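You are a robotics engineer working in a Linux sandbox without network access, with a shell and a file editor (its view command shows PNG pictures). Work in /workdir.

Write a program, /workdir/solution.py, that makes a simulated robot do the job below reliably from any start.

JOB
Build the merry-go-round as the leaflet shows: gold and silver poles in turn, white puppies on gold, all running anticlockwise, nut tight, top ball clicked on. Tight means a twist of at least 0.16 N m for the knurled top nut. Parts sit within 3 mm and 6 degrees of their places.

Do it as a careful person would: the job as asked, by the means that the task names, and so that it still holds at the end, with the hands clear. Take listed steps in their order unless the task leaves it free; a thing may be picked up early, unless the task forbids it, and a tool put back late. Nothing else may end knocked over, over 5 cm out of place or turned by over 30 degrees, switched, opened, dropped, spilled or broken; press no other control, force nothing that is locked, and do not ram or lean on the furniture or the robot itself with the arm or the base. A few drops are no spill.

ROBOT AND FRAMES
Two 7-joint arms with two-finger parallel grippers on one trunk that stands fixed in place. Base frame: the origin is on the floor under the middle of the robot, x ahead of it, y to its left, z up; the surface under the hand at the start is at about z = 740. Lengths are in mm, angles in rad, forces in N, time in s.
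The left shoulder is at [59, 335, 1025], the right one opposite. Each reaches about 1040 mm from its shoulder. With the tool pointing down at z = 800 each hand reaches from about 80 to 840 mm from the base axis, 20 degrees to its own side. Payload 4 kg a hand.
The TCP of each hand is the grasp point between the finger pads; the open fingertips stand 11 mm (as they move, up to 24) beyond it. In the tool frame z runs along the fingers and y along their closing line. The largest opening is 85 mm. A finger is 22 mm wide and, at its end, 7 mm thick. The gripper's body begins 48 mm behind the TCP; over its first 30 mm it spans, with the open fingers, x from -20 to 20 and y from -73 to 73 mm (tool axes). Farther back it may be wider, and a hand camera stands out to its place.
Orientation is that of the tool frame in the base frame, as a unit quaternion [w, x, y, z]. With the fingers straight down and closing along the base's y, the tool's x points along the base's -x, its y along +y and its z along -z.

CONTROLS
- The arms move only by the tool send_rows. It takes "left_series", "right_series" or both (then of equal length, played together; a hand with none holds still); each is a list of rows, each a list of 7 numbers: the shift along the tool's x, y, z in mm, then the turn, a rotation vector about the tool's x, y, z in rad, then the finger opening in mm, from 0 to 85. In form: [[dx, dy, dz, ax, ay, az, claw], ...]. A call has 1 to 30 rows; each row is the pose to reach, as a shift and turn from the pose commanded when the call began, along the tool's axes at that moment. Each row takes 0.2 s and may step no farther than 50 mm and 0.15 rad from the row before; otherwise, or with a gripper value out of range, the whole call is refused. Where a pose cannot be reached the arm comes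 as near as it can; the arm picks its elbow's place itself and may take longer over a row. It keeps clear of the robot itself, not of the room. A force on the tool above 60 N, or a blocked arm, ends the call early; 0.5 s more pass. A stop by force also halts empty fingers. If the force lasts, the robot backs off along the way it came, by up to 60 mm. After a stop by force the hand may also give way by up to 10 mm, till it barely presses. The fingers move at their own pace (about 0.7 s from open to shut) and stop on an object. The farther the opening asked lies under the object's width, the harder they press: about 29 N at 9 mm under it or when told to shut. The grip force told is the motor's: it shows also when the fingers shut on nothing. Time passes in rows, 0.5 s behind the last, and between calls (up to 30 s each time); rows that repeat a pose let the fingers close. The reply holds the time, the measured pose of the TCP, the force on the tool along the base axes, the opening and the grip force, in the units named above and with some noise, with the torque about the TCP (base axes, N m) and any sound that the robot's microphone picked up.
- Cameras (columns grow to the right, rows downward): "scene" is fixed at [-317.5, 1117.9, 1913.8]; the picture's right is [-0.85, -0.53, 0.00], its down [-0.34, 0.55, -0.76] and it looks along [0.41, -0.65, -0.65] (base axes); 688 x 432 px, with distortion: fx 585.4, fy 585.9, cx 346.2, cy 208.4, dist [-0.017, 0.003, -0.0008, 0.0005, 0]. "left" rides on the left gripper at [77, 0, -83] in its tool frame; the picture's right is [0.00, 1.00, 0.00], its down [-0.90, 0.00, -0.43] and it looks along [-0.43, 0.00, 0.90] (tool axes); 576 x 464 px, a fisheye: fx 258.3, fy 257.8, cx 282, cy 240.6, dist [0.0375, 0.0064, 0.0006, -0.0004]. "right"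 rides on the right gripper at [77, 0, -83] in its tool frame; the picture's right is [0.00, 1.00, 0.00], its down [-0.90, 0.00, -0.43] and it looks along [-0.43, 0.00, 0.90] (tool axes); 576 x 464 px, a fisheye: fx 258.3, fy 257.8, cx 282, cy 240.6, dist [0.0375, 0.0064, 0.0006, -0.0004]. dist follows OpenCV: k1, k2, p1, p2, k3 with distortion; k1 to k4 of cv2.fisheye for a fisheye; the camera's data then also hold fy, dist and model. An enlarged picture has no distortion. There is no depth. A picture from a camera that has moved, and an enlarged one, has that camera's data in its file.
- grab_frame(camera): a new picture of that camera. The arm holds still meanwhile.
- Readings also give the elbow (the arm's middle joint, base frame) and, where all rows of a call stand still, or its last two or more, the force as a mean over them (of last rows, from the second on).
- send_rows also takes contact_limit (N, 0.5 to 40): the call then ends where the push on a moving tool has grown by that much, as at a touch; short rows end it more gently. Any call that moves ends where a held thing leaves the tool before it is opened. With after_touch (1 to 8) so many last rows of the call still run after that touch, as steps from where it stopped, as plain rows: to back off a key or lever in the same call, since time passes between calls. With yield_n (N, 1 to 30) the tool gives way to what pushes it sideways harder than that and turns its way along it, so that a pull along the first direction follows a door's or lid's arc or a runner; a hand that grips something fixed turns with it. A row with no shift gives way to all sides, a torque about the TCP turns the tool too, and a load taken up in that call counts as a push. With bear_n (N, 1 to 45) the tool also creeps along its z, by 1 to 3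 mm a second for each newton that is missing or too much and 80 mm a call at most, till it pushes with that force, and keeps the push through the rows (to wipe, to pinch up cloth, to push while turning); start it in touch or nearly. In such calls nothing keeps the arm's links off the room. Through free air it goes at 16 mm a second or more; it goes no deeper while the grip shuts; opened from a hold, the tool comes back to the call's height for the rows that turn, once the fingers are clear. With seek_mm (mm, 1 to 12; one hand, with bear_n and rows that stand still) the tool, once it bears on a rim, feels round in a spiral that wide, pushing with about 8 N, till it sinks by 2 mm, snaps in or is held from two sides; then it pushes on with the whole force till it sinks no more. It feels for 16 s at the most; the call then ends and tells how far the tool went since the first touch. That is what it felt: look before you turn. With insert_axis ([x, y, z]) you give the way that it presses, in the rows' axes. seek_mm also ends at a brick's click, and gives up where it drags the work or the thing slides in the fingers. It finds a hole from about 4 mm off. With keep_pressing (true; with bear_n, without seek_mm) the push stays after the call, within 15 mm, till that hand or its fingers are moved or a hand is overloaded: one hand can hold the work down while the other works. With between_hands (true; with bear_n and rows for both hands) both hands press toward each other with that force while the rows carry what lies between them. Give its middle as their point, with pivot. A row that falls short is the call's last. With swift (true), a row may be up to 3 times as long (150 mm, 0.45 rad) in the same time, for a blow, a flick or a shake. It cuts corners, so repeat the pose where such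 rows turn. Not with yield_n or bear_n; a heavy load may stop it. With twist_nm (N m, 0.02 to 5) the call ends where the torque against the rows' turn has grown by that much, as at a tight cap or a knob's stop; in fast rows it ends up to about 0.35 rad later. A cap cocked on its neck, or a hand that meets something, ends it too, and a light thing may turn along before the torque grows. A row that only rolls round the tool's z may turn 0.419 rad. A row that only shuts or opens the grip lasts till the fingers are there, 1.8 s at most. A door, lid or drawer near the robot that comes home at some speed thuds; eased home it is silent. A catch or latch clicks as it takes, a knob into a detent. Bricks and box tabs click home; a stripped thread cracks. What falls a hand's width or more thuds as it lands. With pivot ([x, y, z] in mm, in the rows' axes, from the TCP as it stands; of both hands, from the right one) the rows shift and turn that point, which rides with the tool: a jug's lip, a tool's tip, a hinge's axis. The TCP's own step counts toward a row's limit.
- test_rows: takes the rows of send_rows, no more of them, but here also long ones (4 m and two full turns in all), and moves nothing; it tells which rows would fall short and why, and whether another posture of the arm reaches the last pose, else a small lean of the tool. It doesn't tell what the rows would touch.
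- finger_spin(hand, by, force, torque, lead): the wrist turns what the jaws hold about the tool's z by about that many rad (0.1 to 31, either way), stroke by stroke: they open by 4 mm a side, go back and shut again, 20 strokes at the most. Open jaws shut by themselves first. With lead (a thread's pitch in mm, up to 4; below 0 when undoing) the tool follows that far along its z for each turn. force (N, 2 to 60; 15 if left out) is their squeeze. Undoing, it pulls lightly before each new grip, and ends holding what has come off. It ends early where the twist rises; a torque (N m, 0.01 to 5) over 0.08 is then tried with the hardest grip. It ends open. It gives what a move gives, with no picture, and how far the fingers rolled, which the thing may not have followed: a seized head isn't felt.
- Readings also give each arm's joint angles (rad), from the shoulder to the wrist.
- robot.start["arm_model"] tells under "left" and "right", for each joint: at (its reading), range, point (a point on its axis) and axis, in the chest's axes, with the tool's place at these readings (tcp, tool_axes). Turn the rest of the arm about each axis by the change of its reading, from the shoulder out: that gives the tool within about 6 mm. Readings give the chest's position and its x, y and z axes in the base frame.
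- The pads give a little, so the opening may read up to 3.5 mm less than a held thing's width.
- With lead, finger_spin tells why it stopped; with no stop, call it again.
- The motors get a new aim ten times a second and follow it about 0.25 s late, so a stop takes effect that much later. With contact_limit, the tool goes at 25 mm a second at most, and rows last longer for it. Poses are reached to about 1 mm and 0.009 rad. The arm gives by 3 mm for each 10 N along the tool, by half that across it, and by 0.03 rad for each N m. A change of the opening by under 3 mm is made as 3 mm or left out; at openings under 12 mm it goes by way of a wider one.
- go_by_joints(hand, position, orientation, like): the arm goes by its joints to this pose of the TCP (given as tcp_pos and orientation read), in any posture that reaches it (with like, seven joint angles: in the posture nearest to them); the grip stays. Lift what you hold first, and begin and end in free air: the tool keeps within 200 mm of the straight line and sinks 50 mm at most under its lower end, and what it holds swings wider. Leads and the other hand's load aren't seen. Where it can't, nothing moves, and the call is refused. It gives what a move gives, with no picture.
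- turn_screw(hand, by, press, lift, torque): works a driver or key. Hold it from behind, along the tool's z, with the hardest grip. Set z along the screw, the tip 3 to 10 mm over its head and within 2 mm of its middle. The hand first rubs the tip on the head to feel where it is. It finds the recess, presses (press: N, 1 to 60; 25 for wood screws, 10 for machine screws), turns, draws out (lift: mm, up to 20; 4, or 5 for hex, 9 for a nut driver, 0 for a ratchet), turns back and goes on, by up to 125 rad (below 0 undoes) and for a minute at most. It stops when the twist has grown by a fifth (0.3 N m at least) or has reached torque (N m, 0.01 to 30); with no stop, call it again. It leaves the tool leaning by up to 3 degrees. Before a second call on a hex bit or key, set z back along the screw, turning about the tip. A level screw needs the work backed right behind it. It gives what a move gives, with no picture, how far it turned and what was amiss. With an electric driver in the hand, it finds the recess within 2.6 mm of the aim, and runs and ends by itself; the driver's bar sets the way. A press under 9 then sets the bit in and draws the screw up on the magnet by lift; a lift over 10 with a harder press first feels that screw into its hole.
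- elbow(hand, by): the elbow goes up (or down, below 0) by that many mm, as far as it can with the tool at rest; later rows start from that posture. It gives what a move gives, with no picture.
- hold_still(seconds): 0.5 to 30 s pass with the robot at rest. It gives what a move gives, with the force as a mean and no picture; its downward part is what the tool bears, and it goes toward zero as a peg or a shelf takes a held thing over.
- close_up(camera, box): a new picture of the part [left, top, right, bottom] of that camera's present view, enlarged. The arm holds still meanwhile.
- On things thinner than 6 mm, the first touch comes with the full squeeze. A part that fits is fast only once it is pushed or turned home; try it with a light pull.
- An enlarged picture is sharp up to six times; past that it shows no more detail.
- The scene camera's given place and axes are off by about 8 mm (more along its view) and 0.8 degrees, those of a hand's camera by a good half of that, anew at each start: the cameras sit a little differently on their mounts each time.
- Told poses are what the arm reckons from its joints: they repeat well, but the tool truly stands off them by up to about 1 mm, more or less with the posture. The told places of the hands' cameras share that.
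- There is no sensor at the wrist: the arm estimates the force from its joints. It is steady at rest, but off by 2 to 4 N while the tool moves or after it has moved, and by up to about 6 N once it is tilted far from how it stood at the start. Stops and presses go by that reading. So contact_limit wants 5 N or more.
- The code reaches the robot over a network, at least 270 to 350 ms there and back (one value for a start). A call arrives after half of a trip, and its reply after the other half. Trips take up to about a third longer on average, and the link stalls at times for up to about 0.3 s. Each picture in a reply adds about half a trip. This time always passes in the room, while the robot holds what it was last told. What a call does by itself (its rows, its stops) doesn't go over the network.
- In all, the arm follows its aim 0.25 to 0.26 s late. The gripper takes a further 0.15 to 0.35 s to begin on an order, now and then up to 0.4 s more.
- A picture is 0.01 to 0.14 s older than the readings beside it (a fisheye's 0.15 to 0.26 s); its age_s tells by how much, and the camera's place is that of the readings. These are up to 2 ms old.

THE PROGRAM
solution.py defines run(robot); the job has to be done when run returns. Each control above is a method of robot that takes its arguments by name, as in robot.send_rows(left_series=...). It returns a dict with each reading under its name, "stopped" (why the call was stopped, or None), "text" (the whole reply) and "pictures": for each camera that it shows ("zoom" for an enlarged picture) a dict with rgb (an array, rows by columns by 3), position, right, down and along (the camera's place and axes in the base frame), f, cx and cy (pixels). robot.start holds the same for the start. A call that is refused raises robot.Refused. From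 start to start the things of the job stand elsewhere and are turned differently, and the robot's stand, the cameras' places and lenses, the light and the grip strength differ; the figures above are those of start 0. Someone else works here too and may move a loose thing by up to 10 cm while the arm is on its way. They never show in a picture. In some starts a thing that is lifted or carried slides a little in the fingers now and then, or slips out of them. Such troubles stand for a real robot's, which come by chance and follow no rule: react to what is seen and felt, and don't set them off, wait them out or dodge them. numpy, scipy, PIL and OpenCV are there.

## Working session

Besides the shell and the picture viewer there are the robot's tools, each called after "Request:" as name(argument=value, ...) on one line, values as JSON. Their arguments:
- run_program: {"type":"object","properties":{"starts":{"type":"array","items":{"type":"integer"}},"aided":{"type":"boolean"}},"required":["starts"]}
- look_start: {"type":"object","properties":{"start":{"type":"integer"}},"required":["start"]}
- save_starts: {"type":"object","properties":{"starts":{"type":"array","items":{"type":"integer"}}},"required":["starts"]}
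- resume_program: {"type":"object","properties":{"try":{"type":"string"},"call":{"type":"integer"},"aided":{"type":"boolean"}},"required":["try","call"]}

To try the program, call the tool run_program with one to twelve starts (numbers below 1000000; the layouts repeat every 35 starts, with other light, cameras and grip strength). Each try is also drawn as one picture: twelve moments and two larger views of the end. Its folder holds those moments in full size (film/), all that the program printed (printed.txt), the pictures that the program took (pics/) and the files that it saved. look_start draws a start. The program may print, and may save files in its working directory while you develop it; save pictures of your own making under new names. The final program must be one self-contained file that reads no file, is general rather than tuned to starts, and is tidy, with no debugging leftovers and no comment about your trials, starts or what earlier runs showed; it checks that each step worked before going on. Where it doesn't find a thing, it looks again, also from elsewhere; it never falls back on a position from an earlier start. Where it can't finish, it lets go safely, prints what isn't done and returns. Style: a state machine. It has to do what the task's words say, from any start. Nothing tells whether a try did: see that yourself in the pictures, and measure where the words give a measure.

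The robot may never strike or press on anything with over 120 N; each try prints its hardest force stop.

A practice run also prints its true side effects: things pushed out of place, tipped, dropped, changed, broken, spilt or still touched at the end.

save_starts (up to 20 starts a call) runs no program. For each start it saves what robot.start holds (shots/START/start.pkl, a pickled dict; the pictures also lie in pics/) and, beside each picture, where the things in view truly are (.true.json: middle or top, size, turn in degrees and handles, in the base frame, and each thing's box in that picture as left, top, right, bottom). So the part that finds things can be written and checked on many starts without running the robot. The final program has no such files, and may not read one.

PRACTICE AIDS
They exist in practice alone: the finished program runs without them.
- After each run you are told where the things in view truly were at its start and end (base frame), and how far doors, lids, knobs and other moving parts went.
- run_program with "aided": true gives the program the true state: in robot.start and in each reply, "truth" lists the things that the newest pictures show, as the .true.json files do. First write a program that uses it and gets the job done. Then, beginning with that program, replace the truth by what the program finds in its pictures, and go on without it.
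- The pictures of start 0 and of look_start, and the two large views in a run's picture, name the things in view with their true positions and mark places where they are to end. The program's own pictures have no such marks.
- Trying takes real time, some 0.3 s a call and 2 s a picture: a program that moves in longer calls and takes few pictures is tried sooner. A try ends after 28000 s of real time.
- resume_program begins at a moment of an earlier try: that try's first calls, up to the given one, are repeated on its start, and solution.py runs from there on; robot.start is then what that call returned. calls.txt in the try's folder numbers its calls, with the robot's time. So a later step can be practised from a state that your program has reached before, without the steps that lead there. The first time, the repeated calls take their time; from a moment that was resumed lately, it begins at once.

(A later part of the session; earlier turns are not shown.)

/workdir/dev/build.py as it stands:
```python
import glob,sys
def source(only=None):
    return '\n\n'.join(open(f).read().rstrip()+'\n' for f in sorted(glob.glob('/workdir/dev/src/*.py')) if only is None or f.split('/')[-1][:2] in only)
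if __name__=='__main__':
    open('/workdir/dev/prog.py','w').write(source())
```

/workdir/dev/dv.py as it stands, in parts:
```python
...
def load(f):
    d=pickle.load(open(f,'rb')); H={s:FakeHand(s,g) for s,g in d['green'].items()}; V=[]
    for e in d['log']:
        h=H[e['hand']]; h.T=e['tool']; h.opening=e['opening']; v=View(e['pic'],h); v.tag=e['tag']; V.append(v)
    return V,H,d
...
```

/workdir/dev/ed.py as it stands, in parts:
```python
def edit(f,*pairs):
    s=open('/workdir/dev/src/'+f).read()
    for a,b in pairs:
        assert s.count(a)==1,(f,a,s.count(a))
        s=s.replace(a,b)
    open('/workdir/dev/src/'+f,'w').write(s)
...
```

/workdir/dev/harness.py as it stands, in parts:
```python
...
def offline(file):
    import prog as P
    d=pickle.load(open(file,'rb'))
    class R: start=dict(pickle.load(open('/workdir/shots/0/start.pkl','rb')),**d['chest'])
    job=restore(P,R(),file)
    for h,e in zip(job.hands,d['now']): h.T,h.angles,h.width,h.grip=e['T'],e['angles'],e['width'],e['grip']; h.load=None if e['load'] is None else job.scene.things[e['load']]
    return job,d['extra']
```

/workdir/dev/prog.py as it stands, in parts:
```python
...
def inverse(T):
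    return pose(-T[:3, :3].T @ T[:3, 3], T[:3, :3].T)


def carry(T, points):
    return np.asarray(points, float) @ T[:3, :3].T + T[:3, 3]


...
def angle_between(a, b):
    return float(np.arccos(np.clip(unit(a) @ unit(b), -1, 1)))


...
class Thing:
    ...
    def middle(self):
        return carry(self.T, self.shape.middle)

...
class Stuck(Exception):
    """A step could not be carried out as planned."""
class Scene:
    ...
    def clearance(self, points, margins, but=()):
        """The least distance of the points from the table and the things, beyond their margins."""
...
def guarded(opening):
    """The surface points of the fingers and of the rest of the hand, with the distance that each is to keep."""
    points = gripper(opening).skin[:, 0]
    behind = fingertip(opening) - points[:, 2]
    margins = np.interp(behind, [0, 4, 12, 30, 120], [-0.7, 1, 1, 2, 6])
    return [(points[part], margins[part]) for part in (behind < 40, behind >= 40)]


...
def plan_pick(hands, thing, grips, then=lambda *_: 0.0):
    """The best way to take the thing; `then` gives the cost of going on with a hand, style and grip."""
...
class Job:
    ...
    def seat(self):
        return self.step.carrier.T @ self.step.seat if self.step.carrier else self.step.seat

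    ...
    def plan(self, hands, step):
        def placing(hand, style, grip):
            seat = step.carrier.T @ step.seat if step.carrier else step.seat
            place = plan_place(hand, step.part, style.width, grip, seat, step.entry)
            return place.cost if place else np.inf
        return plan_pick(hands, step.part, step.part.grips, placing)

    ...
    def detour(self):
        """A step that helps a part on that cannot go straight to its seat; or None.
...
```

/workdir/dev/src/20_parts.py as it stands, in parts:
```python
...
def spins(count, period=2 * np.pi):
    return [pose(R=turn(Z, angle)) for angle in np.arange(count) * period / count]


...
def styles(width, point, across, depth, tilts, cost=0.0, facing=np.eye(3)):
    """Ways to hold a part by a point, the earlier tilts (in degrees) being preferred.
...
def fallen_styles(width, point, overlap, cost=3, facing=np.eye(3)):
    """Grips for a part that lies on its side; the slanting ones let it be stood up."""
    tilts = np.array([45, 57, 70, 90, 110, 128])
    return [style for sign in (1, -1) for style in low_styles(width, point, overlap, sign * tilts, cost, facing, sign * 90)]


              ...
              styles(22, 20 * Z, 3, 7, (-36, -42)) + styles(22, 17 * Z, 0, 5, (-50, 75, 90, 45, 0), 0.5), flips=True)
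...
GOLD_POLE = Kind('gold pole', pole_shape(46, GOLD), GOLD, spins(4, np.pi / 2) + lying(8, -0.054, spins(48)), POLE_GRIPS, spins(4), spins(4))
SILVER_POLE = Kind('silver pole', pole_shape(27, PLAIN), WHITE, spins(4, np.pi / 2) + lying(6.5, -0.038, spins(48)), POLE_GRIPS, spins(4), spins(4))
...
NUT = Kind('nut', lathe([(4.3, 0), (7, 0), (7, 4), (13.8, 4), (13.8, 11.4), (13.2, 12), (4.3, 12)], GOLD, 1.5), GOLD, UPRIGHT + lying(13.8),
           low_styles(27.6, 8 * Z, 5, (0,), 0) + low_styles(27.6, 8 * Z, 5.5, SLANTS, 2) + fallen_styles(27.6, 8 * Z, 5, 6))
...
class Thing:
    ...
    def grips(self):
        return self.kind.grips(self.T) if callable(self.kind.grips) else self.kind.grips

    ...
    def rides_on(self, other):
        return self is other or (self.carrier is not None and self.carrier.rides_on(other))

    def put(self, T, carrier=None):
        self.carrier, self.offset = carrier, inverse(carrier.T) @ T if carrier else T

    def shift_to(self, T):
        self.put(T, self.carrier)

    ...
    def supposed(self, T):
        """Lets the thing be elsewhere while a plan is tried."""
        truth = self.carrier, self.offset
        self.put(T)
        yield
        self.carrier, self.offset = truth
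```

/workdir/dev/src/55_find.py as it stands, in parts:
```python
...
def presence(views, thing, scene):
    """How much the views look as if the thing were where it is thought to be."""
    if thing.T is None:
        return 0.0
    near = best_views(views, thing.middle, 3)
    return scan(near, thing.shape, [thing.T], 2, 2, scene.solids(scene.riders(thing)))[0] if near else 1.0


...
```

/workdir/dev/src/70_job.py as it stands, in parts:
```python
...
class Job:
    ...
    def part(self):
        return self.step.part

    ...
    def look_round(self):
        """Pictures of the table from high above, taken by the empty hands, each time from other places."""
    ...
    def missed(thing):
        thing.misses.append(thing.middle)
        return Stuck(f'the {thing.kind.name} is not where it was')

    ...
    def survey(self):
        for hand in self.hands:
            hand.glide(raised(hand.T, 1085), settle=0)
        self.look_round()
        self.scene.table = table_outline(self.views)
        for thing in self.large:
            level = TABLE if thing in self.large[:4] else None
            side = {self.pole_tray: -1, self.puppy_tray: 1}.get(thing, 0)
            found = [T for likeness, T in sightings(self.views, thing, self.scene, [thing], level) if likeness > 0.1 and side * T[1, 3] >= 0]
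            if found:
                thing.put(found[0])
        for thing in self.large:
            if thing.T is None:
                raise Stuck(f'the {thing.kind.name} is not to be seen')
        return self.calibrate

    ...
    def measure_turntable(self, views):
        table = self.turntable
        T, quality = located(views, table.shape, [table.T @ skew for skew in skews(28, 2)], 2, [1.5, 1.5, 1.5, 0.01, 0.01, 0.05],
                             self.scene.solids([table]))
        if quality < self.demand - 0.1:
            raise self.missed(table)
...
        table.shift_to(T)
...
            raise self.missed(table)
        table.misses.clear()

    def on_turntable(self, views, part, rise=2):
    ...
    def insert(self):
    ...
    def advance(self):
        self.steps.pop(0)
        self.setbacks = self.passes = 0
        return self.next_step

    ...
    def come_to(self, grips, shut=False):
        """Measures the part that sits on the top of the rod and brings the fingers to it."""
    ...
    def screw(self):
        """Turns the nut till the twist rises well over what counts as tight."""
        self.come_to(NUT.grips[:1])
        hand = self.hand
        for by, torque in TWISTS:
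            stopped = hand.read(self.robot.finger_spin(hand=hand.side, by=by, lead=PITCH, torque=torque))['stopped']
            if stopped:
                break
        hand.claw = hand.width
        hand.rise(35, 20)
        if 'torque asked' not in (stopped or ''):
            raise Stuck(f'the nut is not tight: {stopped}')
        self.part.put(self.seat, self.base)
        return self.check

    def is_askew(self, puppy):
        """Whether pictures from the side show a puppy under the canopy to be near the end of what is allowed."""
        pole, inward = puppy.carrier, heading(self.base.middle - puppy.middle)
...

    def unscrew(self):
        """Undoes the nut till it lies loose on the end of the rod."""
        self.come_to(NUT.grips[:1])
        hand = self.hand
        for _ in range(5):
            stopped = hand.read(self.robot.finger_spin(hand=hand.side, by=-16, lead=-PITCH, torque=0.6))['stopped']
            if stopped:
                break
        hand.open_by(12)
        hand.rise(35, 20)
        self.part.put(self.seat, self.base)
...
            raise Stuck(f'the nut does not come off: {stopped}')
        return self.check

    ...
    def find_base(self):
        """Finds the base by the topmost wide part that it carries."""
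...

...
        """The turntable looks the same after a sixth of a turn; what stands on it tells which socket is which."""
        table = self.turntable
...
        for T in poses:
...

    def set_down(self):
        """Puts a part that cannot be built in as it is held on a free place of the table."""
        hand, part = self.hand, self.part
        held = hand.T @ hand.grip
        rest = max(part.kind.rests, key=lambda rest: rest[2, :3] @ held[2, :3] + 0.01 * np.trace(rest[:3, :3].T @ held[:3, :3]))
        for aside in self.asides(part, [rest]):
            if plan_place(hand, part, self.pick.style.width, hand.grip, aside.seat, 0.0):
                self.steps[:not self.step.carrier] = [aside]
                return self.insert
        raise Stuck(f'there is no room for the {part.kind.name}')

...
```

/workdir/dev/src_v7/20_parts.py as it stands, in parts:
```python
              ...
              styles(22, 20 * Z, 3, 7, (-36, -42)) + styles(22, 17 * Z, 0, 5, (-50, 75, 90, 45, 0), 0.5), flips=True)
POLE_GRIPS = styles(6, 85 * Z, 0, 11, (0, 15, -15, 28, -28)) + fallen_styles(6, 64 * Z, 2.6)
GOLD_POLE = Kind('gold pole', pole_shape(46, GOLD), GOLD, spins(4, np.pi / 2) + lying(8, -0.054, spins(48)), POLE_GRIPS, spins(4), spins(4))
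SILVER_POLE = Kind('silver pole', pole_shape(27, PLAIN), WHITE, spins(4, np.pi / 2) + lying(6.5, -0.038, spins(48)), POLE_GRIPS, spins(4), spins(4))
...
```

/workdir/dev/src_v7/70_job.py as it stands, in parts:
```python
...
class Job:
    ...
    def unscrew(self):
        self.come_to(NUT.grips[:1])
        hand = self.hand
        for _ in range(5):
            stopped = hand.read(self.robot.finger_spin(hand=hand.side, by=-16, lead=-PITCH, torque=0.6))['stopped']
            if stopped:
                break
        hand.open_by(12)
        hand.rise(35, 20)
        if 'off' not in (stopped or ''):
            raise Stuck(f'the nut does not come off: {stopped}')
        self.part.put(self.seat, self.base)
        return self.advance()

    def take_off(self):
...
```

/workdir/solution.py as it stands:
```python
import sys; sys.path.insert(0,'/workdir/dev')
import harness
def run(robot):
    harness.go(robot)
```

```bash
cd /workdir/dev; grep -n "for sags in" src/55_find.py; python3 - <<'E'
import sys; sys.path.insert(0,'.')
from ed import edit
edit('70_job.py',
("""        if quality < self.demand - 0.1:
            raise self.missed(table)
        table.shift_to(T)
        table.misses.clear()
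""","""        if quality < self.demand - 0.1:
            raise self.missed(table)
        swing = angle_between(T[:3, 0], table.T[:3, 0])
        table.shift_to(T)
        if swing > 0.26:
            raise self.missed(table)
        table.misses.clear()
"""),
("""    def unscrew(self):
        self.come_to(NUT.grips[:1])
""","""    def unscrew(self):
        \"\"\"Undoes the nut till it lies loose on the end of the rod.\"\"\"
        self.come_to(NUT.grips[:1])
"""),
("""        if 'off' not in (stopped or ''):
            raise Stuck(f'the nut does not come off: {stopped}')
        self.part.put(self.seat, self.base)
        return self.advance()
""","""        self.part.put(self.seat, self.base)
        if stopped and 'come off' not in stopped and 'on nothing' not in stopped:
            raise Stuck(f'the nut does not come off: {stopped}')
        return self.check
"""),
("""        self.look_round()
        self.find_base()
""","""        self.look_round()
        self.find_base()
        if self.face is self.turntable:
            self.count_sockets()
"""),
("""    def set_down(self):
""","""    def count_sockets(self):
        \"\"\"The turntable looks the same after a sixth of a turn; what stands on it tells which socket is which.\"\"\"
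        table = self.turntable
        riders, merits = [part for part in self.poles + self.puppies if part.rides_on(table)], []
        poses = [table.T @ spin for spin in spins(6)]
        for T in poses:
            with table.supposed(T):
                merits.append(sum(presence(self.views, part, self.scene) for part in riders))
        if max(merits) > 1.15 * merits[0] + 0.05:
            table.shift_to(poses[np.argmax(merits)])

    def set_down(self):
"""))
edit('20_parts.py',
("""POLE_GRIPS = styles(6, 85 * Z, 0, 11, (0, 15, -15, 28, -28)) + fallen_styles(6, 64 * Z, 2.6)
""","""POLE_GRIPS = (styles(6, 85 * Z, 0, 11, (0, 15, -15, 28, -28)) + fallen_styles(6, 64 * Z, 2.6)
              + fallen_styles(6, 88 * Z, 2.6, 6) + fallen_styles(6, 6 * Z, 2.6, 8))
"""))
E
python3 build.py
cat > t35.py <<'E'
"""offline: search views -> socket counting merits"""
from dv import *
import harness,prog as P,glob,os,re
for run in sys.argv[1:]:
    pres=sorted(glob.glob(run+'/pre_*.pkl'),key=lambda f:int(re.findall(r'\d+',f)[-1])); views=sorted(glob.glob(run+'/views_*.pkl'),key=lambda f:int(re.findall(r'\d+',f)[-1]))[1:]
    for p,vf in list(zip(pres,views))[:3]:
        try: job,_=harness.offline(p)
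        except Exception as e: print(p,e); continue
        if job.face is not job.turntable: continue
        V,H,d=load(vf)
        for s,h in H.items(): h.lens=d['lens'][s]
        job.views=V; job.turntable.misses.append(job.turntable.middle); job.find_base(); t=job.turntable
        riders=[q for q in job.poles+job.puppies if q.rides_on(t)]; m=[]
        for spin in spins(6):
            with t.supposed(t.T@spin): m.append(sum(presence(V,q,job.scene) for q in riders))
        print(p[-24:],len(riders),np.round(m,2),flush=True)
E
ls ../runs/0[34]*/pre_*.pkl | wc -l; python3 t35.py ../runs/041_start0 ../runs/03[3-9]* 2>&1 | tail -40
```

```text
173:    for sags in np.arange(0, 25, 2.5).reshape(2, -1):
66
s/041_start0/pre_428.pkl 4 [0.56 1.54 0.77 1.56 0.82 2.72]
s/041_start0/pre_478.pkl 4 [0.61 1.84 0.64 1.7  0.86 2.49]
s/041_start0/pre_514.pkl 4 [0.57 1.92 0.69 1.61 0.94 2.74]
/034_start17/pre_647.pkl 12 [5.97 1.83 4.69 1.82 4.79 1.89]
/034_start19/pre_673.pkl 12 [5.99 1.88 4.62 1.84 4.72 1.92]
/034_start20/pre_713.pkl 12 [5.88 1.95 4.63 1.95 4.57 2.02]
/034_start22/pre_275.pkl 0 [0 0 0 0 0 0]
/034_start23/pre_523.pkl 8 [4.88 1.55 3.74 1.61 3.73 1.63]
/034_start23/pre_740.pkl 12 [6.48 2.12 4.16 2.11 4.23 2.1 ]
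/034_start24/pre_203.pkl 0 [0 0 0 0 0 0]
/036_start28/pre_151.pkl 0 [0 0 0 0 0 0]
/036_start30/pre_210.pkl 0 [0 0 0 0 0 0]
/036_start32/pre_270.pkl 1 [0.59 0.09 0.1  0.12 0.12 0.13]
```

```bash
cd /workdir/dev; cat > t36.py <<'E'
from dv import *
import harness,prog as P
job,_=harness.offline('/workdir/runs/041_start0/ck_478.pkl')
part=job.part; print(part.kind.name,part.middle.round(1),part.T[:3,2].round(2),job.base.middle.round(1),job.puppy_tray.T[:3,3])
t=time.time(); p=plan_pick(job.hands,part,part.grips); print('any',p and (p.hand.side,p.style.point,round(p.cost,2),p.tool[:3,2].round(2),p.opening),time.time()-t)
t=time.time(); p=job.plan(job.hands,job.step); print('direct',p and (p.hand.side,p.style.point,round(p.cost,2),p.tool[:3,2].round(2),p.opening),time.time()-t)
t=time.time(); a=job.detour(); print('detour',a and (a.part.kind.name,a.seat.round(2)),time.time()-t)
for z in (6,20,40,64,88):
    for st in fallen_styles(6,z*Z,2.6):
        for side in spins(4):
            tool=part.T@side@inverse(st.grip)
            if tool[2,2]<-0.45 and abs(tool[2,1])<0.3:
                r=[job.scene.clearance(carry(tool,pts),m,[part]) for pts,m in guarded(12)]
                print(z,tool[:3,2].round(2),np.round(r,1))
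E
python3 t36.py
```

```text
gold pole [412.7 114.4 746.1] [0.87 0.5  0.02] [437.5  10.5 849.1] [385.70923831 261.31250112 740.01671381]
any None 0.7530272006988525
direct None 1.4299108982086182
detour None 0.612532377243042
6 [-0.57 -0.4  -0.72] [-5.8 -5.7]
6 [-0.42 -0.32 -0.85] [-5.5 -3. ]
6 [-0.24 -0.23 -0.94] [-5.8 -2. ]
6 [ 0.06 -0.06 -1.  ] [-5.3 -3.3]
6 [ 0.35  0.11 -0.93] [-5.8 -2.3]
6 [ 0.58  0.26 -0.77] [-5.5 -3.2]
6 [-0.57 -0.4  -0.72] [-5.8 -5.7]
6 [-0.42 -0.32 -0.85] [-5.5 -3. ]
6 [-0.24 -0.23 -0.94] [-5.8 -2. ]
6 [ 0.06 -0.06 -1.  ] [-5.3 -3.3]
6 [ 0.35  0.11 -0.93] [-5.8 -2.3]
6 [ 0.58  0.26 -0.77] [-5.5 -3.2]
20 [-0.57 -0.4  -0.72] [-5.2 -5.4]
20 [-0.42 -0.32 -0.85] [-5.2 -3.5]
20 [-0.24 -0.23 -0.94] [-5.5  0.2]
20 [ 0.06 -0.06 -1.  ] [-5.3 -3. ]
20 [ 0.35  0.11 -0.93] [-5.5 -4.1]
20 [ 0.58  0.26 -0.77] [-5.2 -3.8]
20 [-0.57 -0.4  -0.72] [-5.2 -5.4]
20 [-0.42 -0.32 -0.85] [-5.2 -3.5]
20 [-0.24 -0.23 -0.94] [-5.5  0.2]
20 [ 0.06 -0.06 -1.  ] [-5.3 -3. ]
20 [ 0.35  0.11 -0.93] [-5.5 -4.1]
20 [ 0.58  0.26 -0.77] [-5.2 -3.8]
40 [-0.57 -0.4  -0.72] [-4.5 -3.1]
40 [-0.42 -0.32 -0.85] [-4.8 -2.1]
40 [-0.24 -0.23 -0.94] [-5.  -2.8]
40 [ 0.06 -0.06 -1.  ] [-5.5  3.5]
40 [ 0.35  0.11 -0.93] [-4.5 -1.6]
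40 [ 0.58  0.26 -0.77] [-4.8 -5.2]
40 [-0.57 -0.4  -0.72] [-4.5 -0.1]
40 [-0.42 -0.32 -0.85] [-4.8 -2.1]
40 [-0.24 -0.23 -0.94] [-5.  -2.8]
40 [ 0.06 -0.06 -1.  ] [-5.5  3.5]
40 [ 0.35  0.11 -0.93] [-4.5 -1.6]
40 [ 0.58  0.26 -0.77] [-4.8 -5.2]
64 [-0.57 -0.4  -0.72] [-2.  -2.4]
64 [-0.42 -0.32 -0.85] [-0.2 11.8]
64 [-0.24 -0.23 -0.94] [-0.8  0.7]
64 [ 0.06 -0.06 -1.  ] [-1.3 -2.8]
64 [ 0.35  0.11 -0.93] [-4.2  2.2]
64 [ 0.58  0.26 -0.77] [-1.4 -3.9]
64 [-0.57 -0.4  -0.72] [-2.   5.3]
64 [-0.42 -0.32 -0.85] [-0.2 11.8]
64 [-0.24 -0.23 -0.94] [-0.8  0.7]
64 [ 0.06 -0.06 -1.  ] [-1.3 -2.8]
64 [ 0.35  0.11 -0.93] [-4.2  2.2]
64 [ 0.58  0.26 -0.77] [-1.4 -3.9]
88 [-0.57 -0.4  -0.72] [-9.2  0.9]
88 [-0.42 -0.32 -0.85] [-9.  12.3]
88 [-0.24 -0.23 -0.94] [-8.3 18. ]
88 [ 0.06 -0.06 -1.  ] [-9.8  2.2]
88 [ 0.35  0.11 -0.93] [-9.2 -2.6]
88 [ 0.58  0.26 -0.77] [-8.3 -1.7]
88 [-0.57 -0.4  -0.72] [-9.2  5.8]
88 [-0.42 -0.32 -0.85] [-9.  12.3]
88 [-0.24 -0.23 -0.94] [-8.3 18. ]
88 [ 0.06 -0.06 -1.  ] [-9.8  2.2]
88 [ 0.35  0.11 -0.93] [-9.2 -2.6]
88 [ 0.58  0.26 -0.77] [-8.3 -1.7]
```

```bash
cd /workdir; for d in runs/02[3-9]_* runs/03*_* runs/04*_*; do [ -f $d/printed.txt ] || continue; if grep -q "slipped\|cannot be gripped" $d/printed.txt; then echo "== $d: $(grep -c slipped $d/printed.txt) slips; $(grep 'slipped\|cannot be gripped' $d/printed.txt | sort | uniq -c | tr -s ' ' | tr '\n' ';' | cut -c1-250) $(grep -c 'Not done' $d/printed.txt) notdone"; fi; done; ls -d runs/02[3-9]_* runs/03*_* runs/04*_* | wc -l
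```

```text
== runs/024_start1: 2 slips;  1 grasp: the gold pole slipped out of the fingers; 1 search: the brown puppy slipped out of the fingers; 1 notdone
== runs/024_start5: 0 slips;  5 choose: the gold pole cannot be gripped; 1 notdone
== runs/025_start38: 0 slips;  1 choose: the bead cannot be gripped; 1 choose: the bearing ring cannot be gripped; 0 notdone
== runs/025_start43: 0 slips;  1 choose: the bead cannot be gripped; 0 notdone
== runs/025_start44: 0 slips;  1 choose: the bead cannot be gripped; 0 notdone
== runs/025_start45: 0 slips;  1 choose: the bead cannot be gripped; 1 choose: the top ball cannot be gripped; 0 notdone
== runs/025_start46: 0 slips;  1 choose: the bead cannot be gripped; 0 notdone
== runs/025_start51: 0 slips;  1 choose: the bead cannot be gripped; 1 choose: the bearing ring cannot be gripped; 1 choose: the drum cannot be gripped; 1 choose: the top ball cannot be gripped; 0 notdone
== runs/026_start10: 1 slips;  1 grasp: the nut slipped out of the fingers; 0 notdone
== runs/026_start15: 1 slips;  1 insert: the spacer slipped out of the fingers; 1 notdone
== runs/026_start6: 1 slips;  1 grasp: the gold pole slipped out of the fingers; 0 notdone
== runs/026_start8: 1 slips;  1 grasp: the silver pole slipped out of the fingers; 1 notdone
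== runs/026_start9: 1 slips;  1 grasp: the drum slipped out of the fingers; 1 notdone
== runs/028_start9: 0 slips;  8 choose: the top ball cannot be gripped; 1 notdone
== runs/034_start17: 0 slips;  8 choose: the top ball cannot be gripped; 1 notdone
== runs/034_start19: 0 slips;  8 choose: the top ball cannot be gripped; 1 notdone
== runs/034_start21: 1 slips;  1 grasp: the silver pole slipped out of the fingers; 0 notdone
== runs/034_start22: 2 slips;  1 insert: the canopy slipped out of the fingers; 1 insert: the spacer slipped out of the fingers; 0 notdone
== runs/034_start23: 0 slips;  8 choose: the top ball cannot be gripped; 1 notdone
== runs/034_start25: 1 slips;  1 grasp: the top ball slipped out of the fingers; 0 notdone
== runs/034_start26: 1 slips;  1 grasp: the silver pole slipped out of the fingers; 0 notdone
== runs/036_start29: 1 slips;  1 grasp: the nut slipped out of the fingers; 0 notdone
== runs/036_start32: 1 slips;  1 insert: the silver pole slipped out of the fingers; 0 notdone
== runs/041_start0: 0 slips;  6 choose: the gold pole cannot be gripped; 1 notdone
== runs/041_start1: 1 slips;  1 grasp: the gold pole slipped out of the fingers; 0 notdone
== runs/041_start5: 3 slips;  1 grasp: the silver pole slipped out of the fingers; 1 insert: the turntable slipped out of the fingers; 1 insert: the white puppy slipped out of the fingers; 0 notdone
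73
```

```bash
cd /workdir/dev; python3 build.py; cp prog.py ../solution.py; cp prog.py solution_v7.py; python3 -m pyflakes ../solution.py 2>&1 | head; wc ../solution.py
```

```text
python3.13: No module named pyflakes
  2256  13775 114606 ../solution.py
```

Request:
run_program(starts=[76,77,78,79,80,81])

```text
start 76: the program ran to its end; ended at 1897 s after 848 calls; force stops 0; side effects: none; picture: runs/042_start76/film.png
truly, at the start (base frame, mm): round red base middle [454.0, 72.0, 847.0], turned -11.0 degrees; white bearing ring middle [319.0, -204.0, 762.0], turned -90.0 degrees; teal turntable middle [493.0, 310.0, 772.0], turned -90.0 degrees; gold pole middle [373.0, -95.0, 806.0], turned -90.0 degrees; white wooden puppy middle [367.0, 387.0, 777.0], turned -90.0 degrees; silver pole middle [373.0, -133.0, 806.0], turned -90.0 degrees; brown wooden puppy middle [367.0, 309.0, 777.0], turned -90.0 degrees; gold pole middle [373.0, -209.0, 806.0], turned -90.0 degrees; white wooden puppy middle [367.0, 231.0, 777.0], turned -90.0 degrees; silver pole middle [373.0, -171.0, 806.0], turned -90.0 degrees; brown wooden puppy middle [315.0, 387.0, 777.0], turned -90.0 degrees; gold pole middle [373.0, -247.0, 806.0], turned -90.0 degrees; white wooden puppy middle [315.0, 309.0, 777.0], turned -90.0 degrees; silver pole middle [373.0, -285.0, 806.0], turned -90.0 degrees; brown wooden puppy middle [315.0, 231.0, 777.0], turned -90.0 degrees; striped drum middle [319.0, -102.0, 780.0], turned -90.0 degrees
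truly, at the end (base frame, mm): round red base middle [454.0, 73.0, 847.0], turned -11.0 degrees; teal turntable middle [454.0, 73.0, 786.0], turned -94.0 degrees; gold pole middle [450.0, 10.0, 827.0], turned 176.0 degrees; white wooden puppy middle [511.0, 102.0, 836.0], turned 116.0 degrees; silver pole middle [397.0, 45.0, 827.0], turned -64.0 degrees; brown wooden puppy middle [398.0, 45.0, 817.0], turned -64.0 degrees; gold pole middle [401.0, 109.0, 827.0], turned 146.0 degrees; white wooden puppy middle [451.0, 10.0, 836.0], turned -4.0 degrees; silver pole middle [508.0, 38.0, 827.0], turned -125.0 degrees; brown wooden puppy middle [457.0, 137.0, 817.0], turned 176.0 degrees; white wooden puppy middle [401.0, 108.0, 836.0], turned -123.0 degrees; brown wooden puppy middle [508.0, 38.0, 817.0], turned 56.0 degrees; striped drum middle [454.0, 73.0, 822.0], turned 85.0 degrees; yellow column middle [454.0, 73.0, 860.0], turned 81.0 degrees; striped canopy middle [454.0, 73.0, 892.0], turned -34.0 degrees; teal bead middle [454.0, 73.0, 924.0], turned 147.0 degrees

start 77: the program ran to its end; ended at 1901 s after 971 calls; force stops 0; side effects: none; picture: runs/042_start77/film.png
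truly, at the start (base frame, mm): round red base middle [596.0, 51.0, 847.0], turned -168.0 degrees; white bearing ring middle [419.0, -204.0, 762.0], turned -90.0 degrees; teal turntable middle [593.0, 310.0, 772.0], turned -90.0 degrees; gold pole middle [473.0, -95.0, 806.0], turned -90.0 degrees; white wooden puppy middle [467.0, 387.0, 777.0], turned -90.0 degrees; silver pole middle [473.0, -133.0, 806.0], turned -90.0 degrees; brown wooden puppy middle [467.0, 309.0, 777.0], turned -90.0 degrees; gold pole middle [473.0, -209.0, 806.0], turned -90.0 degrees; white wooden puppy middle [467.0, 231.0, 777.0], turned -90.0 degrees; silver pole middle [473.0, -171.0, 806.0], turned -90.0 degrees; brown wooden puppy middle [415.0, 387.0, 777.0], turned -90.0 degrees; gold pole middle [473.0, -247.0, 806.0], turned -90.0 degrees; white wooden puppy middle [415.0, 309.0, 777.0], turned -90.0 degrees; silver pole middle [473.0, -285.0, 806.0], turned -90.0 degrees; brown wooden puppy middle [415.0, 231.0, 777.0], turned -90.0 degrees; striped drum middle [419.0, -102.0, 780.0], turned -90.0 degrees
truly, at the end (base frame, mm): round red base middle [596.0, 51.0, 847.0], turned -168.0 degrees; teal turntable middle [596.0, 51.0, 786.0], turned 125.0 degrees; gold pole middle [660.0, 56.0, 827.0], turned -85.0 degrees; white wooden puppy middle [570.0, -8.0, 836.0], turned -25.0 degrees; silver pole middle [633.0, -2.0, 827.0], turned -55.0 degrees; brown wooden puppy middle [520.0, -440.0, 759.0], turned -90.0 degrees; gold pole middle [569.0, -8.0, 827.0], turned -115.0 degrees; white wooden puppy middle [660.0, 57.0, 836.0], turned 95.0 degrees; silver pole middle [532.0, 45.0, 827.0], turned -85.0 degrees; brown wooden puppy middle [415.0, 387.0, 777.0], turned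 -90.0 degrees; gold pole middle [559.0, 103.0, 827.0], turned 35.0 degrees; white wooden puppy middle [558.0, 102.0, 836.0], turned -146.0 degrees; silver pole middle [623.0, 109.0, 827.0], turned -25.0 degrees; brown wooden puppy middle [415.0, 231.0, 777.0], turned -90.0 degrees; striped drum middle [596.0, 51.0, 822.0], turned 49.0 degrees; yellow column middle [596.0, 51.0, 860.0], turned 50.0 degrees
aim: the base is not where it was
grasp: the brown puppy slipped out of the fingers
inspect: the brown puppy is not where it was
Not done: brown puppy (choose), brown puppy (choose), brown puppy (choose), turntable (review), canopy (choose), bead (choose), nut (choose), nut (screw), turntable (look_under), top ball (choose)

start 78: the program ran to its end; ended at 1885 s after 867 calls; force stops 0; side effects: none; picture: runs/042_start78/film.png
truly, at the start (base frame, mm): round red base middle [481.0, 25.0, 847.0], turned -92.0 degrees; white bearing ring middle [369.0, -254.0, 762.0], turned -90.0 degrees; teal turntable middle [543.0, 260.0, 772.0], turned -90.0 degrees; gold pole middle [423.0, -145.0, 806.0], turned -90.0 degrees; white wooden puppy middle [417.0, 337.0, 777.0], turned -90.0 degrees; silver pole middle [423.0, -183.0, 806.0], turned -90.0 degrees; brown wooden puppy middle [417.0, 259.0, 777.0], turned -90.0 degrees; gold pole middle [423.0, -259.0, 806.0], turned -90.0 degrees; white wooden puppy middle [417.0, 181.0, 777.0], turned -90.0 degrees; silver pole middle [423.0, -221.0, 806.0], turned -90.0 degrees; brown wooden puppy middle [365.0, 337.0, 777.0], turned -90.0 degrees; gold pole middle [423.0, -297.0, 806.0], turned -90.0 degrees; white wooden puppy middle [365.0, 259.0, 777.0], turned -90.0 degrees; silver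 pole middle [423.0, -335.0, 806.0], turned -90.0 degrees; brown wooden puppy middle [365.0, 181.0, 777.0], turned -90.0 degrees; striped drum middle [408.0, -71.0, 763.0], turned -10.0 degrees
truly, at the end (base frame, mm): round red base middle [481.0, 25.0, 847.0], turned -92.0 degrees; teal turntable middle [480.0, 26.0, 786.0], turned -112.0 degrees; gold pole middle [520.0, -25.0, 827.0], turned -52.0 degrees; white wooden puppy middle [520.0, -24.0, 836.0], turned 37.0 degrees; silver pole middle [544.0, 35.0, 827.0], turned -82.0 degrees; white wooden puppy middle [417.0, 16.0, 836.0], turned -83.0 degrees; brown wooden puppy middle [457.0, -34.0, 817.0], turned -23.0 degrees; gold pole middle [417.0, 17.0, 827.0], turned 7.0 degrees; white wooden puppy middle [504.0, 85.0, 836.0], turned 157.0 degrees; silver pole middle [456.0, -33.0, 827.0], turned -113.0 degrees; brown wooden puppy middle [544.0, 35.0, 817.0], turned 98.0 degrees; striped drum middle [480.0, 26.0, 822.0], turned 138.0 degrees; yellow column middle [480.0, 26.0, 860.0], turned 82.0 degrees; striped canopy middle [481.0, 26.0, 892.0], turned -39.0 degrees; teal bead middle [481.0, 25.0, 924.0], turned -84.0 degrees; knurled top nut middle [481.0, 25.0, 939.0], turned 124.0 degrees

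start 79: the program ran to its end; ended at 1772 s after 797 calls; force stops 0; side effects: none; picture: runs/042_start79/film.png
truly, at the start (base frame, mm): round red base middle [426.0, -61.0, 847.0], turned -89.0 degrees; white bearing ring middle [269.0, -304.0, 762.0], turned -90.0 degrees; teal turntable middle [455.0, 225.0, 772.0], turned -82.0 degrees; gold pole middle [323.0, -195.0, 806.0], turned -90.0 degrees; white wooden puppy middle [320.0, 285.0, 777.0], turned -82.0 degrees; silver pole middle [323.0, -233.0, 806.0], turned -90.0 degrees; brown wooden puppy middle [330.0, 208.0, 777.0], turned -82.0 degrees; gold pole middle [323.0, -309.0, 806.0], turned -90.0 degrees; white wooden puppy middle [340.0, 130.0, 777.0], turned -82.0 degrees; silver pole middle [323.0, -271.0, 806.0], turned -90.0 degrees; brown wooden puppy middle [268.0, 278.0, 777.0], turned -82.0 degrees; gold pole middle [323.0, -347.0, 806.0], turned -90.0 degrees; white wooden puppy middle [279.0, 201.0, 777.0], turned -82.0 degrees; silver pole middle [323.0, -385.0, 806.0], turned -90.0 degrees; brown wooden puppy middle [289.0, 123.0, 777.0], turned -82.0 degrees; striped drum middle [264.0, -122.0, 763.0], turned -176.0 degrees
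truly, at the end (base frame, mm): round red base middle [426.0, -62.0, 847.0], turned -89.0 degrees; teal turntable middle [426.0, -62.0, 786.0], turned -84.0 degrees; gold pole middle [487.0, -89.0, 827.0], turned -114.0 degrees; white wooden puppy middle [320.0, 285.0, 777.0], turned -82.0 degrees; silver pole middle [433.0, -126.0, 827.0], turned -174.0 degrees; brown wooden puppy middle [330.0, 208.0, 777.0], turned -82.0 degrees; gold pole middle [374.0, -100.0, 827.0], turned -144.0 degrees; white wooden puppy middle [375.0, -100.0, 836.0], turned -54.0 degrees; silver pole middle [367.0, -36.0, 827.0], turned 66.0 degrees; brown wooden puppy middle [268.0, 278.0, 777.0], turned -82.0 degrees; gold pole middle [419.0, 1.0, 827.0], turned 6.0 degrees; white wooden puppy middle [273.0, 171.0, 782.0], turned 159.0 degrees; silver pole middle [478.0, -24.0, 827.0], turned -53.0 degrees; brown wooden puppy middle [289.0, 123.0, 777.0], turned -82.0 degrees; striped drum middle [426.0, -62.0, 822.0], turned -110.0 degrees; yellow column middle [426.0, -62.0, 860.0], turned -24.0 degrees
aim: the base is not where it was
insert: the white puppy slipped out of the fingers
inspect: the white puppy is not where it was
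inspect: the white puppy is not where it was
inspect: the white puppy is not where it was
inspect: the white puppy is not where it was
inspect: the white puppy is not where it was
inspect: the white puppy is not where it was
inspect: the white puppy is not where it was
inspect: the white puppy is not where it was
Not done: white puppy (choose), white puppy (choose), brown puppy (choose), brown puppy (choose), brown puppy (choose), turntable (review), canopy (choose), bead (choose), nut (choose), nut (screw), turntable (look_under), top ball (choose)

start 80: the program ran to its end; ended at 1124 s after 507 calls; force stops 0; side effects: none; picture: runs/042_start80/film.png
truly, at the start (base frame, mm): round red base middle [581.0, -23.0, 847.0], turned -92.0 degrees; white bearing ring middle [419.0, -304.0, 762.0], turned -90.0 degrees; teal turntable middle [593.0, 210.0, 772.0], turned -90.0 degrees; gold pole middle [473.0, -195.0, 806.0], turned -90.0 degrees; white wooden puppy middle [467.0, 287.0, 777.0], turned -90.0 degrees; silver pole middle [473.0, -233.0, 806.0], turned -90.0 degrees; brown wooden puppy middle [467.0, 209.0, 777.0], turned -90.0 degrees; gold pole middle [473.0, -309.0, 806.0], turned -90.0 degrees; white wooden puppy middle [467.0, 131.0, 777.0], turned -90.0 degrees; silver pole middle [473.0, -271.0, 806.0], turned -90.0 degrees; brown wooden puppy middle [415.0, 287.0, 777.0], turned -90.0 degrees; gold pole middle [473.0, -347.0, 806.0], turned -90.0 degrees; white wooden puppy middle [415.0, 209.0, 777.0], turned -90.0 degrees; silver pole middle [473.0, -385.0, 806.0], turned -90.0 degrees; brown wooden puppy middle [415.0, 131.0, 777.0], turned -90.0 degrees; striped drum middle [384.0, -118.0, 763.0], turned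 6.0 degrees
truly, at the end (base frame, mm): round red base middle [581.0, -23.0, 847.0], turned -92.0 degrees; teal turntable middle [581.0, -23.0, 786.0], turned -99.0 degrees; gold pole middle [473.0, -195.0, 806.0], turned -90.0 degrees; white wooden puppy middle [467.0, 287.0, 777.0], turned -90.0 degrees; silver pole middle [473.0, -233.0, 806.0], turned -90.0 degrees; brown wooden puppy middle [467.0, 209.0, 777.0], turned -90.0 degrees; gold pole middle [473.0, -309.0, 806.0], turned -90.0 degrees; white wooden puppy middle [467.0, 131.0, 777.0], turned -90.0 degrees; silver pole middle [473.0, -271.0, 806.0], turned -90.0 degrees; brown wooden puppy middle [415.0, 287.0, 777.0], turned -90.0 degrees; gold pole middle [473.0, -347.0, 806.0], turned -90.0 degrees; white wooden puppy middle [415.0, 209.0, 777.0], turned -90.0 degrees; silver pole middle [473.0, -385.0, 806.0], turned -90.0 degrees; brown wooden puppy middle [415.0, 131.0, 777.0], turned -90.0 degrees; striped drum middle [581.0, -23.0, 822.0], turned -110.0 degrees; yellow column middle [480.0, -51.0, 751.0], turned 21.0 degrees
insert: the spacer slipped out of the fingers
choose: the spacer cannot be gripped
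choose: the spacer cannot be gripped
choose: the spacer cannot be gripped
choose: the spacer cannot be gripped
choose: the spacer cannot be gripped
choose: the spacer cannot be gripped
choose: the spacer cannot be gripped
choose: the spacer cannot be gripped
Not done: spacer (choose), gold pole (choose), silver pole (choose), gold pole (choose), silver pole (choose), gold pole (choose), silver pole (choose), white puppy (choose), white puppy (choose), white puppy (choose), brown puppy (choose), brown puppy (choose), brown puppy (choose), turntable (review), canopy (choose), bead (choose), nut (choose), nut (screw), turntable (look_under), top ball (choose)

start 81: the program ran to its end; ended at 2039 s after 926 calls; force stops 0; side effects: none; picture: runs/042_start81/film.png
truly, at the start (base frame, mm): round red base middle [496.0, -43.0, 847.0], turned -92.0 degrees; white bearing ring middle [319.0, -304.0, 762.0], turned -90.0 degrees; teal turntable middle [493.0, 210.0, 772.0], turned -90.0 degrees; gold pole middle [373.0, -195.0, 806.0], turned -90.0 degrees; white wooden puppy middle [367.0, 287.0, 777.0], turned -90.0 degrees; silver pole middle [373.0, -233.0, 806.0], turned -90.0 degrees; brown wooden puppy middle [367.0, 209.0, 777.0], turned -90.0 degrees; gold pole middle [373.0, -309.0, 806.0], turned -90.0 degrees; white wooden puppy middle [367.0, 131.0, 777.0], turned -90.0 degrees; silver pole middle [373.0, -271.0, 806.0], turned -90.0 degrees; brown wooden puppy middle [315.0, 287.0, 777.0], turned -90.0 degrees; gold pole middle [373.0, -347.0, 806.0], turned -90.0 degrees; white wooden puppy middle [315.0, 209.0, 777.0], turned -90.0 degrees; silver pole middle [373.0, -385.0, 806.0], turned -90.0 degrees; brown wooden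 puppy middle [315.0, 131.0, 777.0], turned -90.0 degrees; striped drum middle [316.0, -122.0, 763.0], turned 3.0 degrees
truly, at the end (base frame, mm): round red base middle [496.0, -43.0, 847.0], turned -92.0 degrees; teal turntable middle [496.0, -43.0, 786.0], turned -91.0 degrees; white wooden puppy middle [551.0, -11.0, 836.0], turned 119.0 degrees; silver pole middle [440.0, -73.0, 827.0], turned 29.0 degrees; brown wooden puppy middle [441.0, -74.0, 817.0], turned -61.0 degrees; gold pole middle [494.0, -106.0, 827.0], turned 179.0 degrees; white wooden puppy middle [441.0, -10.0, 836.0], turned -121.0 degrees; silver pole middle [551.0, -76.0, 827.0], turned -32.0 degrees; brown wooden puppy middle [551.0, -75.0, 817.0], turned 58.0 degrees; white wooden puppy middle [495.0, -107.0, 836.0], turned -1.0 degrees; striped drum middle [496.0, -43.0, 822.0], turned -6.0 degrees; striped canopy middle [496.0, -43.0, 892.0], turned -106.0 degrees; teal bead middle [496.0, -43.0, 924.0], turned 36.0 degrees; knurled top nut middle [496.0, -43.0, 939.0], turned -26.0 degrees; red top ball middle [496.0, -43.0, 961.0], turned -85.0 degrees; canopy holder middle [435.0, -290.0, 760.0], turned -90.0 degrees
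aim: the base is not where it was
aim: the base is not where it was
```

```bash
cd /workdir; for s in 77 79 80; do ls runs/042_start$s/pics | wc -l; ls runs/042_start$s/film; done | head -30; ls runs/042_start79/pics | tail -8; cat dev/mont.py
```

```text
422
00_0s.png
01_72s.png
02_109s.png
03_213s.png
04_302s.png
05_469s.png
06_650s.png
07_956s.png
08_1126s.png
09_1390s.png
10_1622s.png
11_1901s.png
416
00_0s.png
01_41s.png
02_109s.png
03_195s.png
04_277s.png
05_387s.png
06_595s.png
07_819s.png
08_1063s.png
09_1286s.png
10_1546s.png
11_1772s.png
274
00_0s.png
01_41s.png
02_82s.png
840_right.json
840_right.png
843_right.json
843_right.png
849_zoom.json
849_zoom.png
852_zoom.json
852_zoom.png
import cv2,sys,numpy as np
def mont(files,cols,out,scale=1,crop=None):
    ims=[]
    for f in files:
        im=cv2.imread(f)
        if crop: im=im[crop[1]:crop[3],crop[0]:crop[2]]
        im=cv2.resize(im,None,fx=scale,fy=scale,interpolation=cv2.INTER_CUBIC if scale>1 else cv2.INTER_AREA)
        cv2.putText(im,f.split('/')[1] if 'shots' in f else f.split('/')[-1],(5,18),0,0.6,(0,255,255),2)
        ims.append(im)
    h=max(i.shape[0] for i in ims); w=max(i.shape[1] for i in ims)
    rows=(len(ims)+cols-1)//cols
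    M=np.zeros((rows*h,cols*w,3),np.uint8)
    for k,i in enumerate(ims):
        M[k//cols*h:k//cols*h+i.shape[0],k%cols*w:k%cols*w+i.shape[1]]=i
    cv2.imwrite(out,M)
if __name__=='__main__':
    mont(sys.argv[4:],int(sys.argv[2]),sys.argv[1],float(sys.argv[3]))
```

View /workdir/runs/042_start79/film.png

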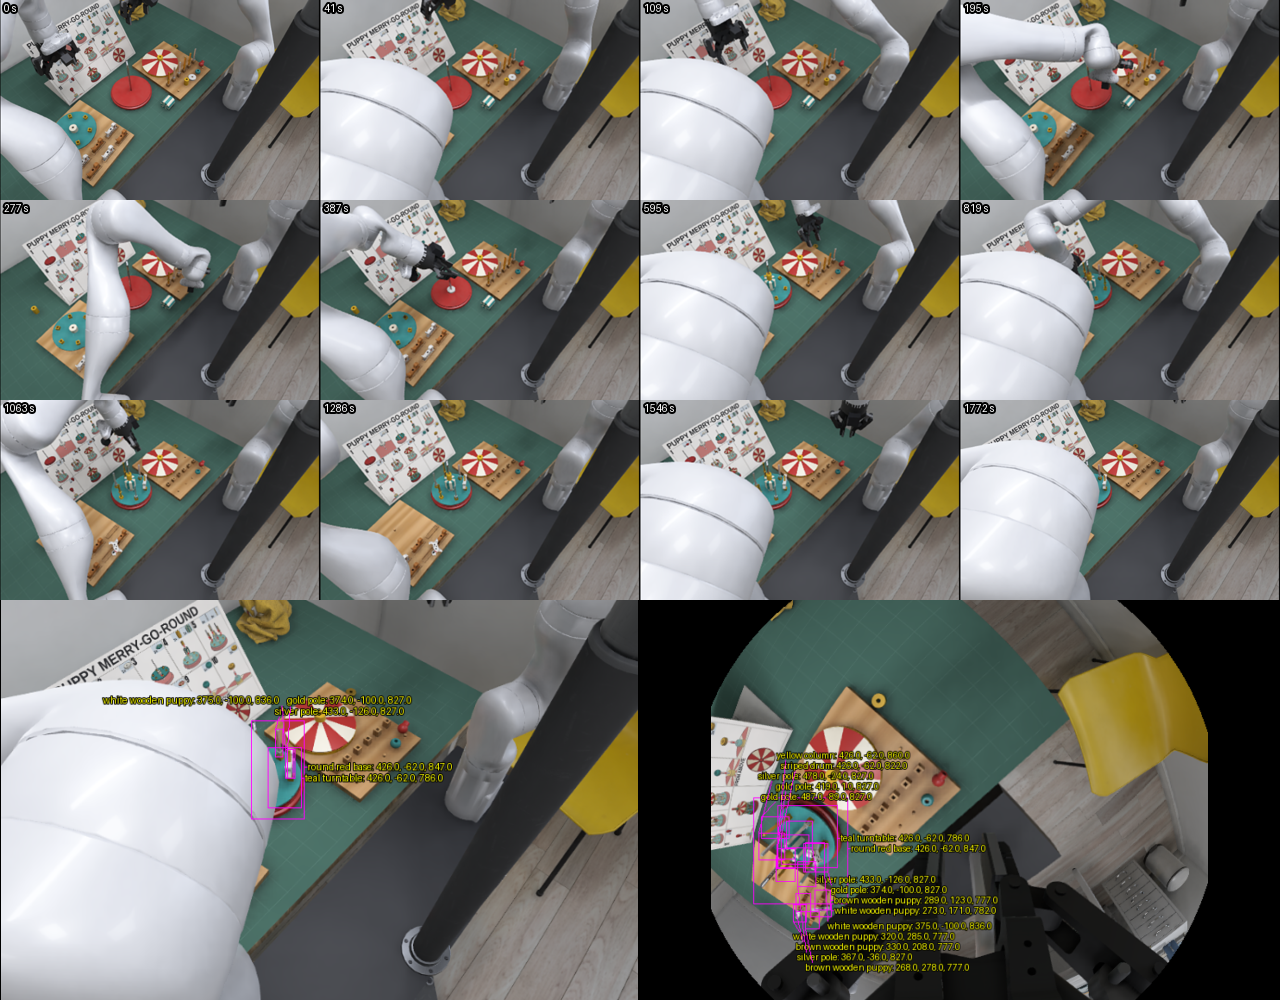

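```bash
cd /workdir; f=""; for s in 79 80 77; do f="$f $(ls runs/042_start$s/pics/*zoom.png | sort -V | tail -4 | tr '\n' ' ')"; done; python3 dev/mont.py dev/m1.png 4 0.65 $f; python3 -c "
import cv2; print(cv2.imread('dev/m1.png').shape)"
```

```text
(1122, 1496, 3)
```

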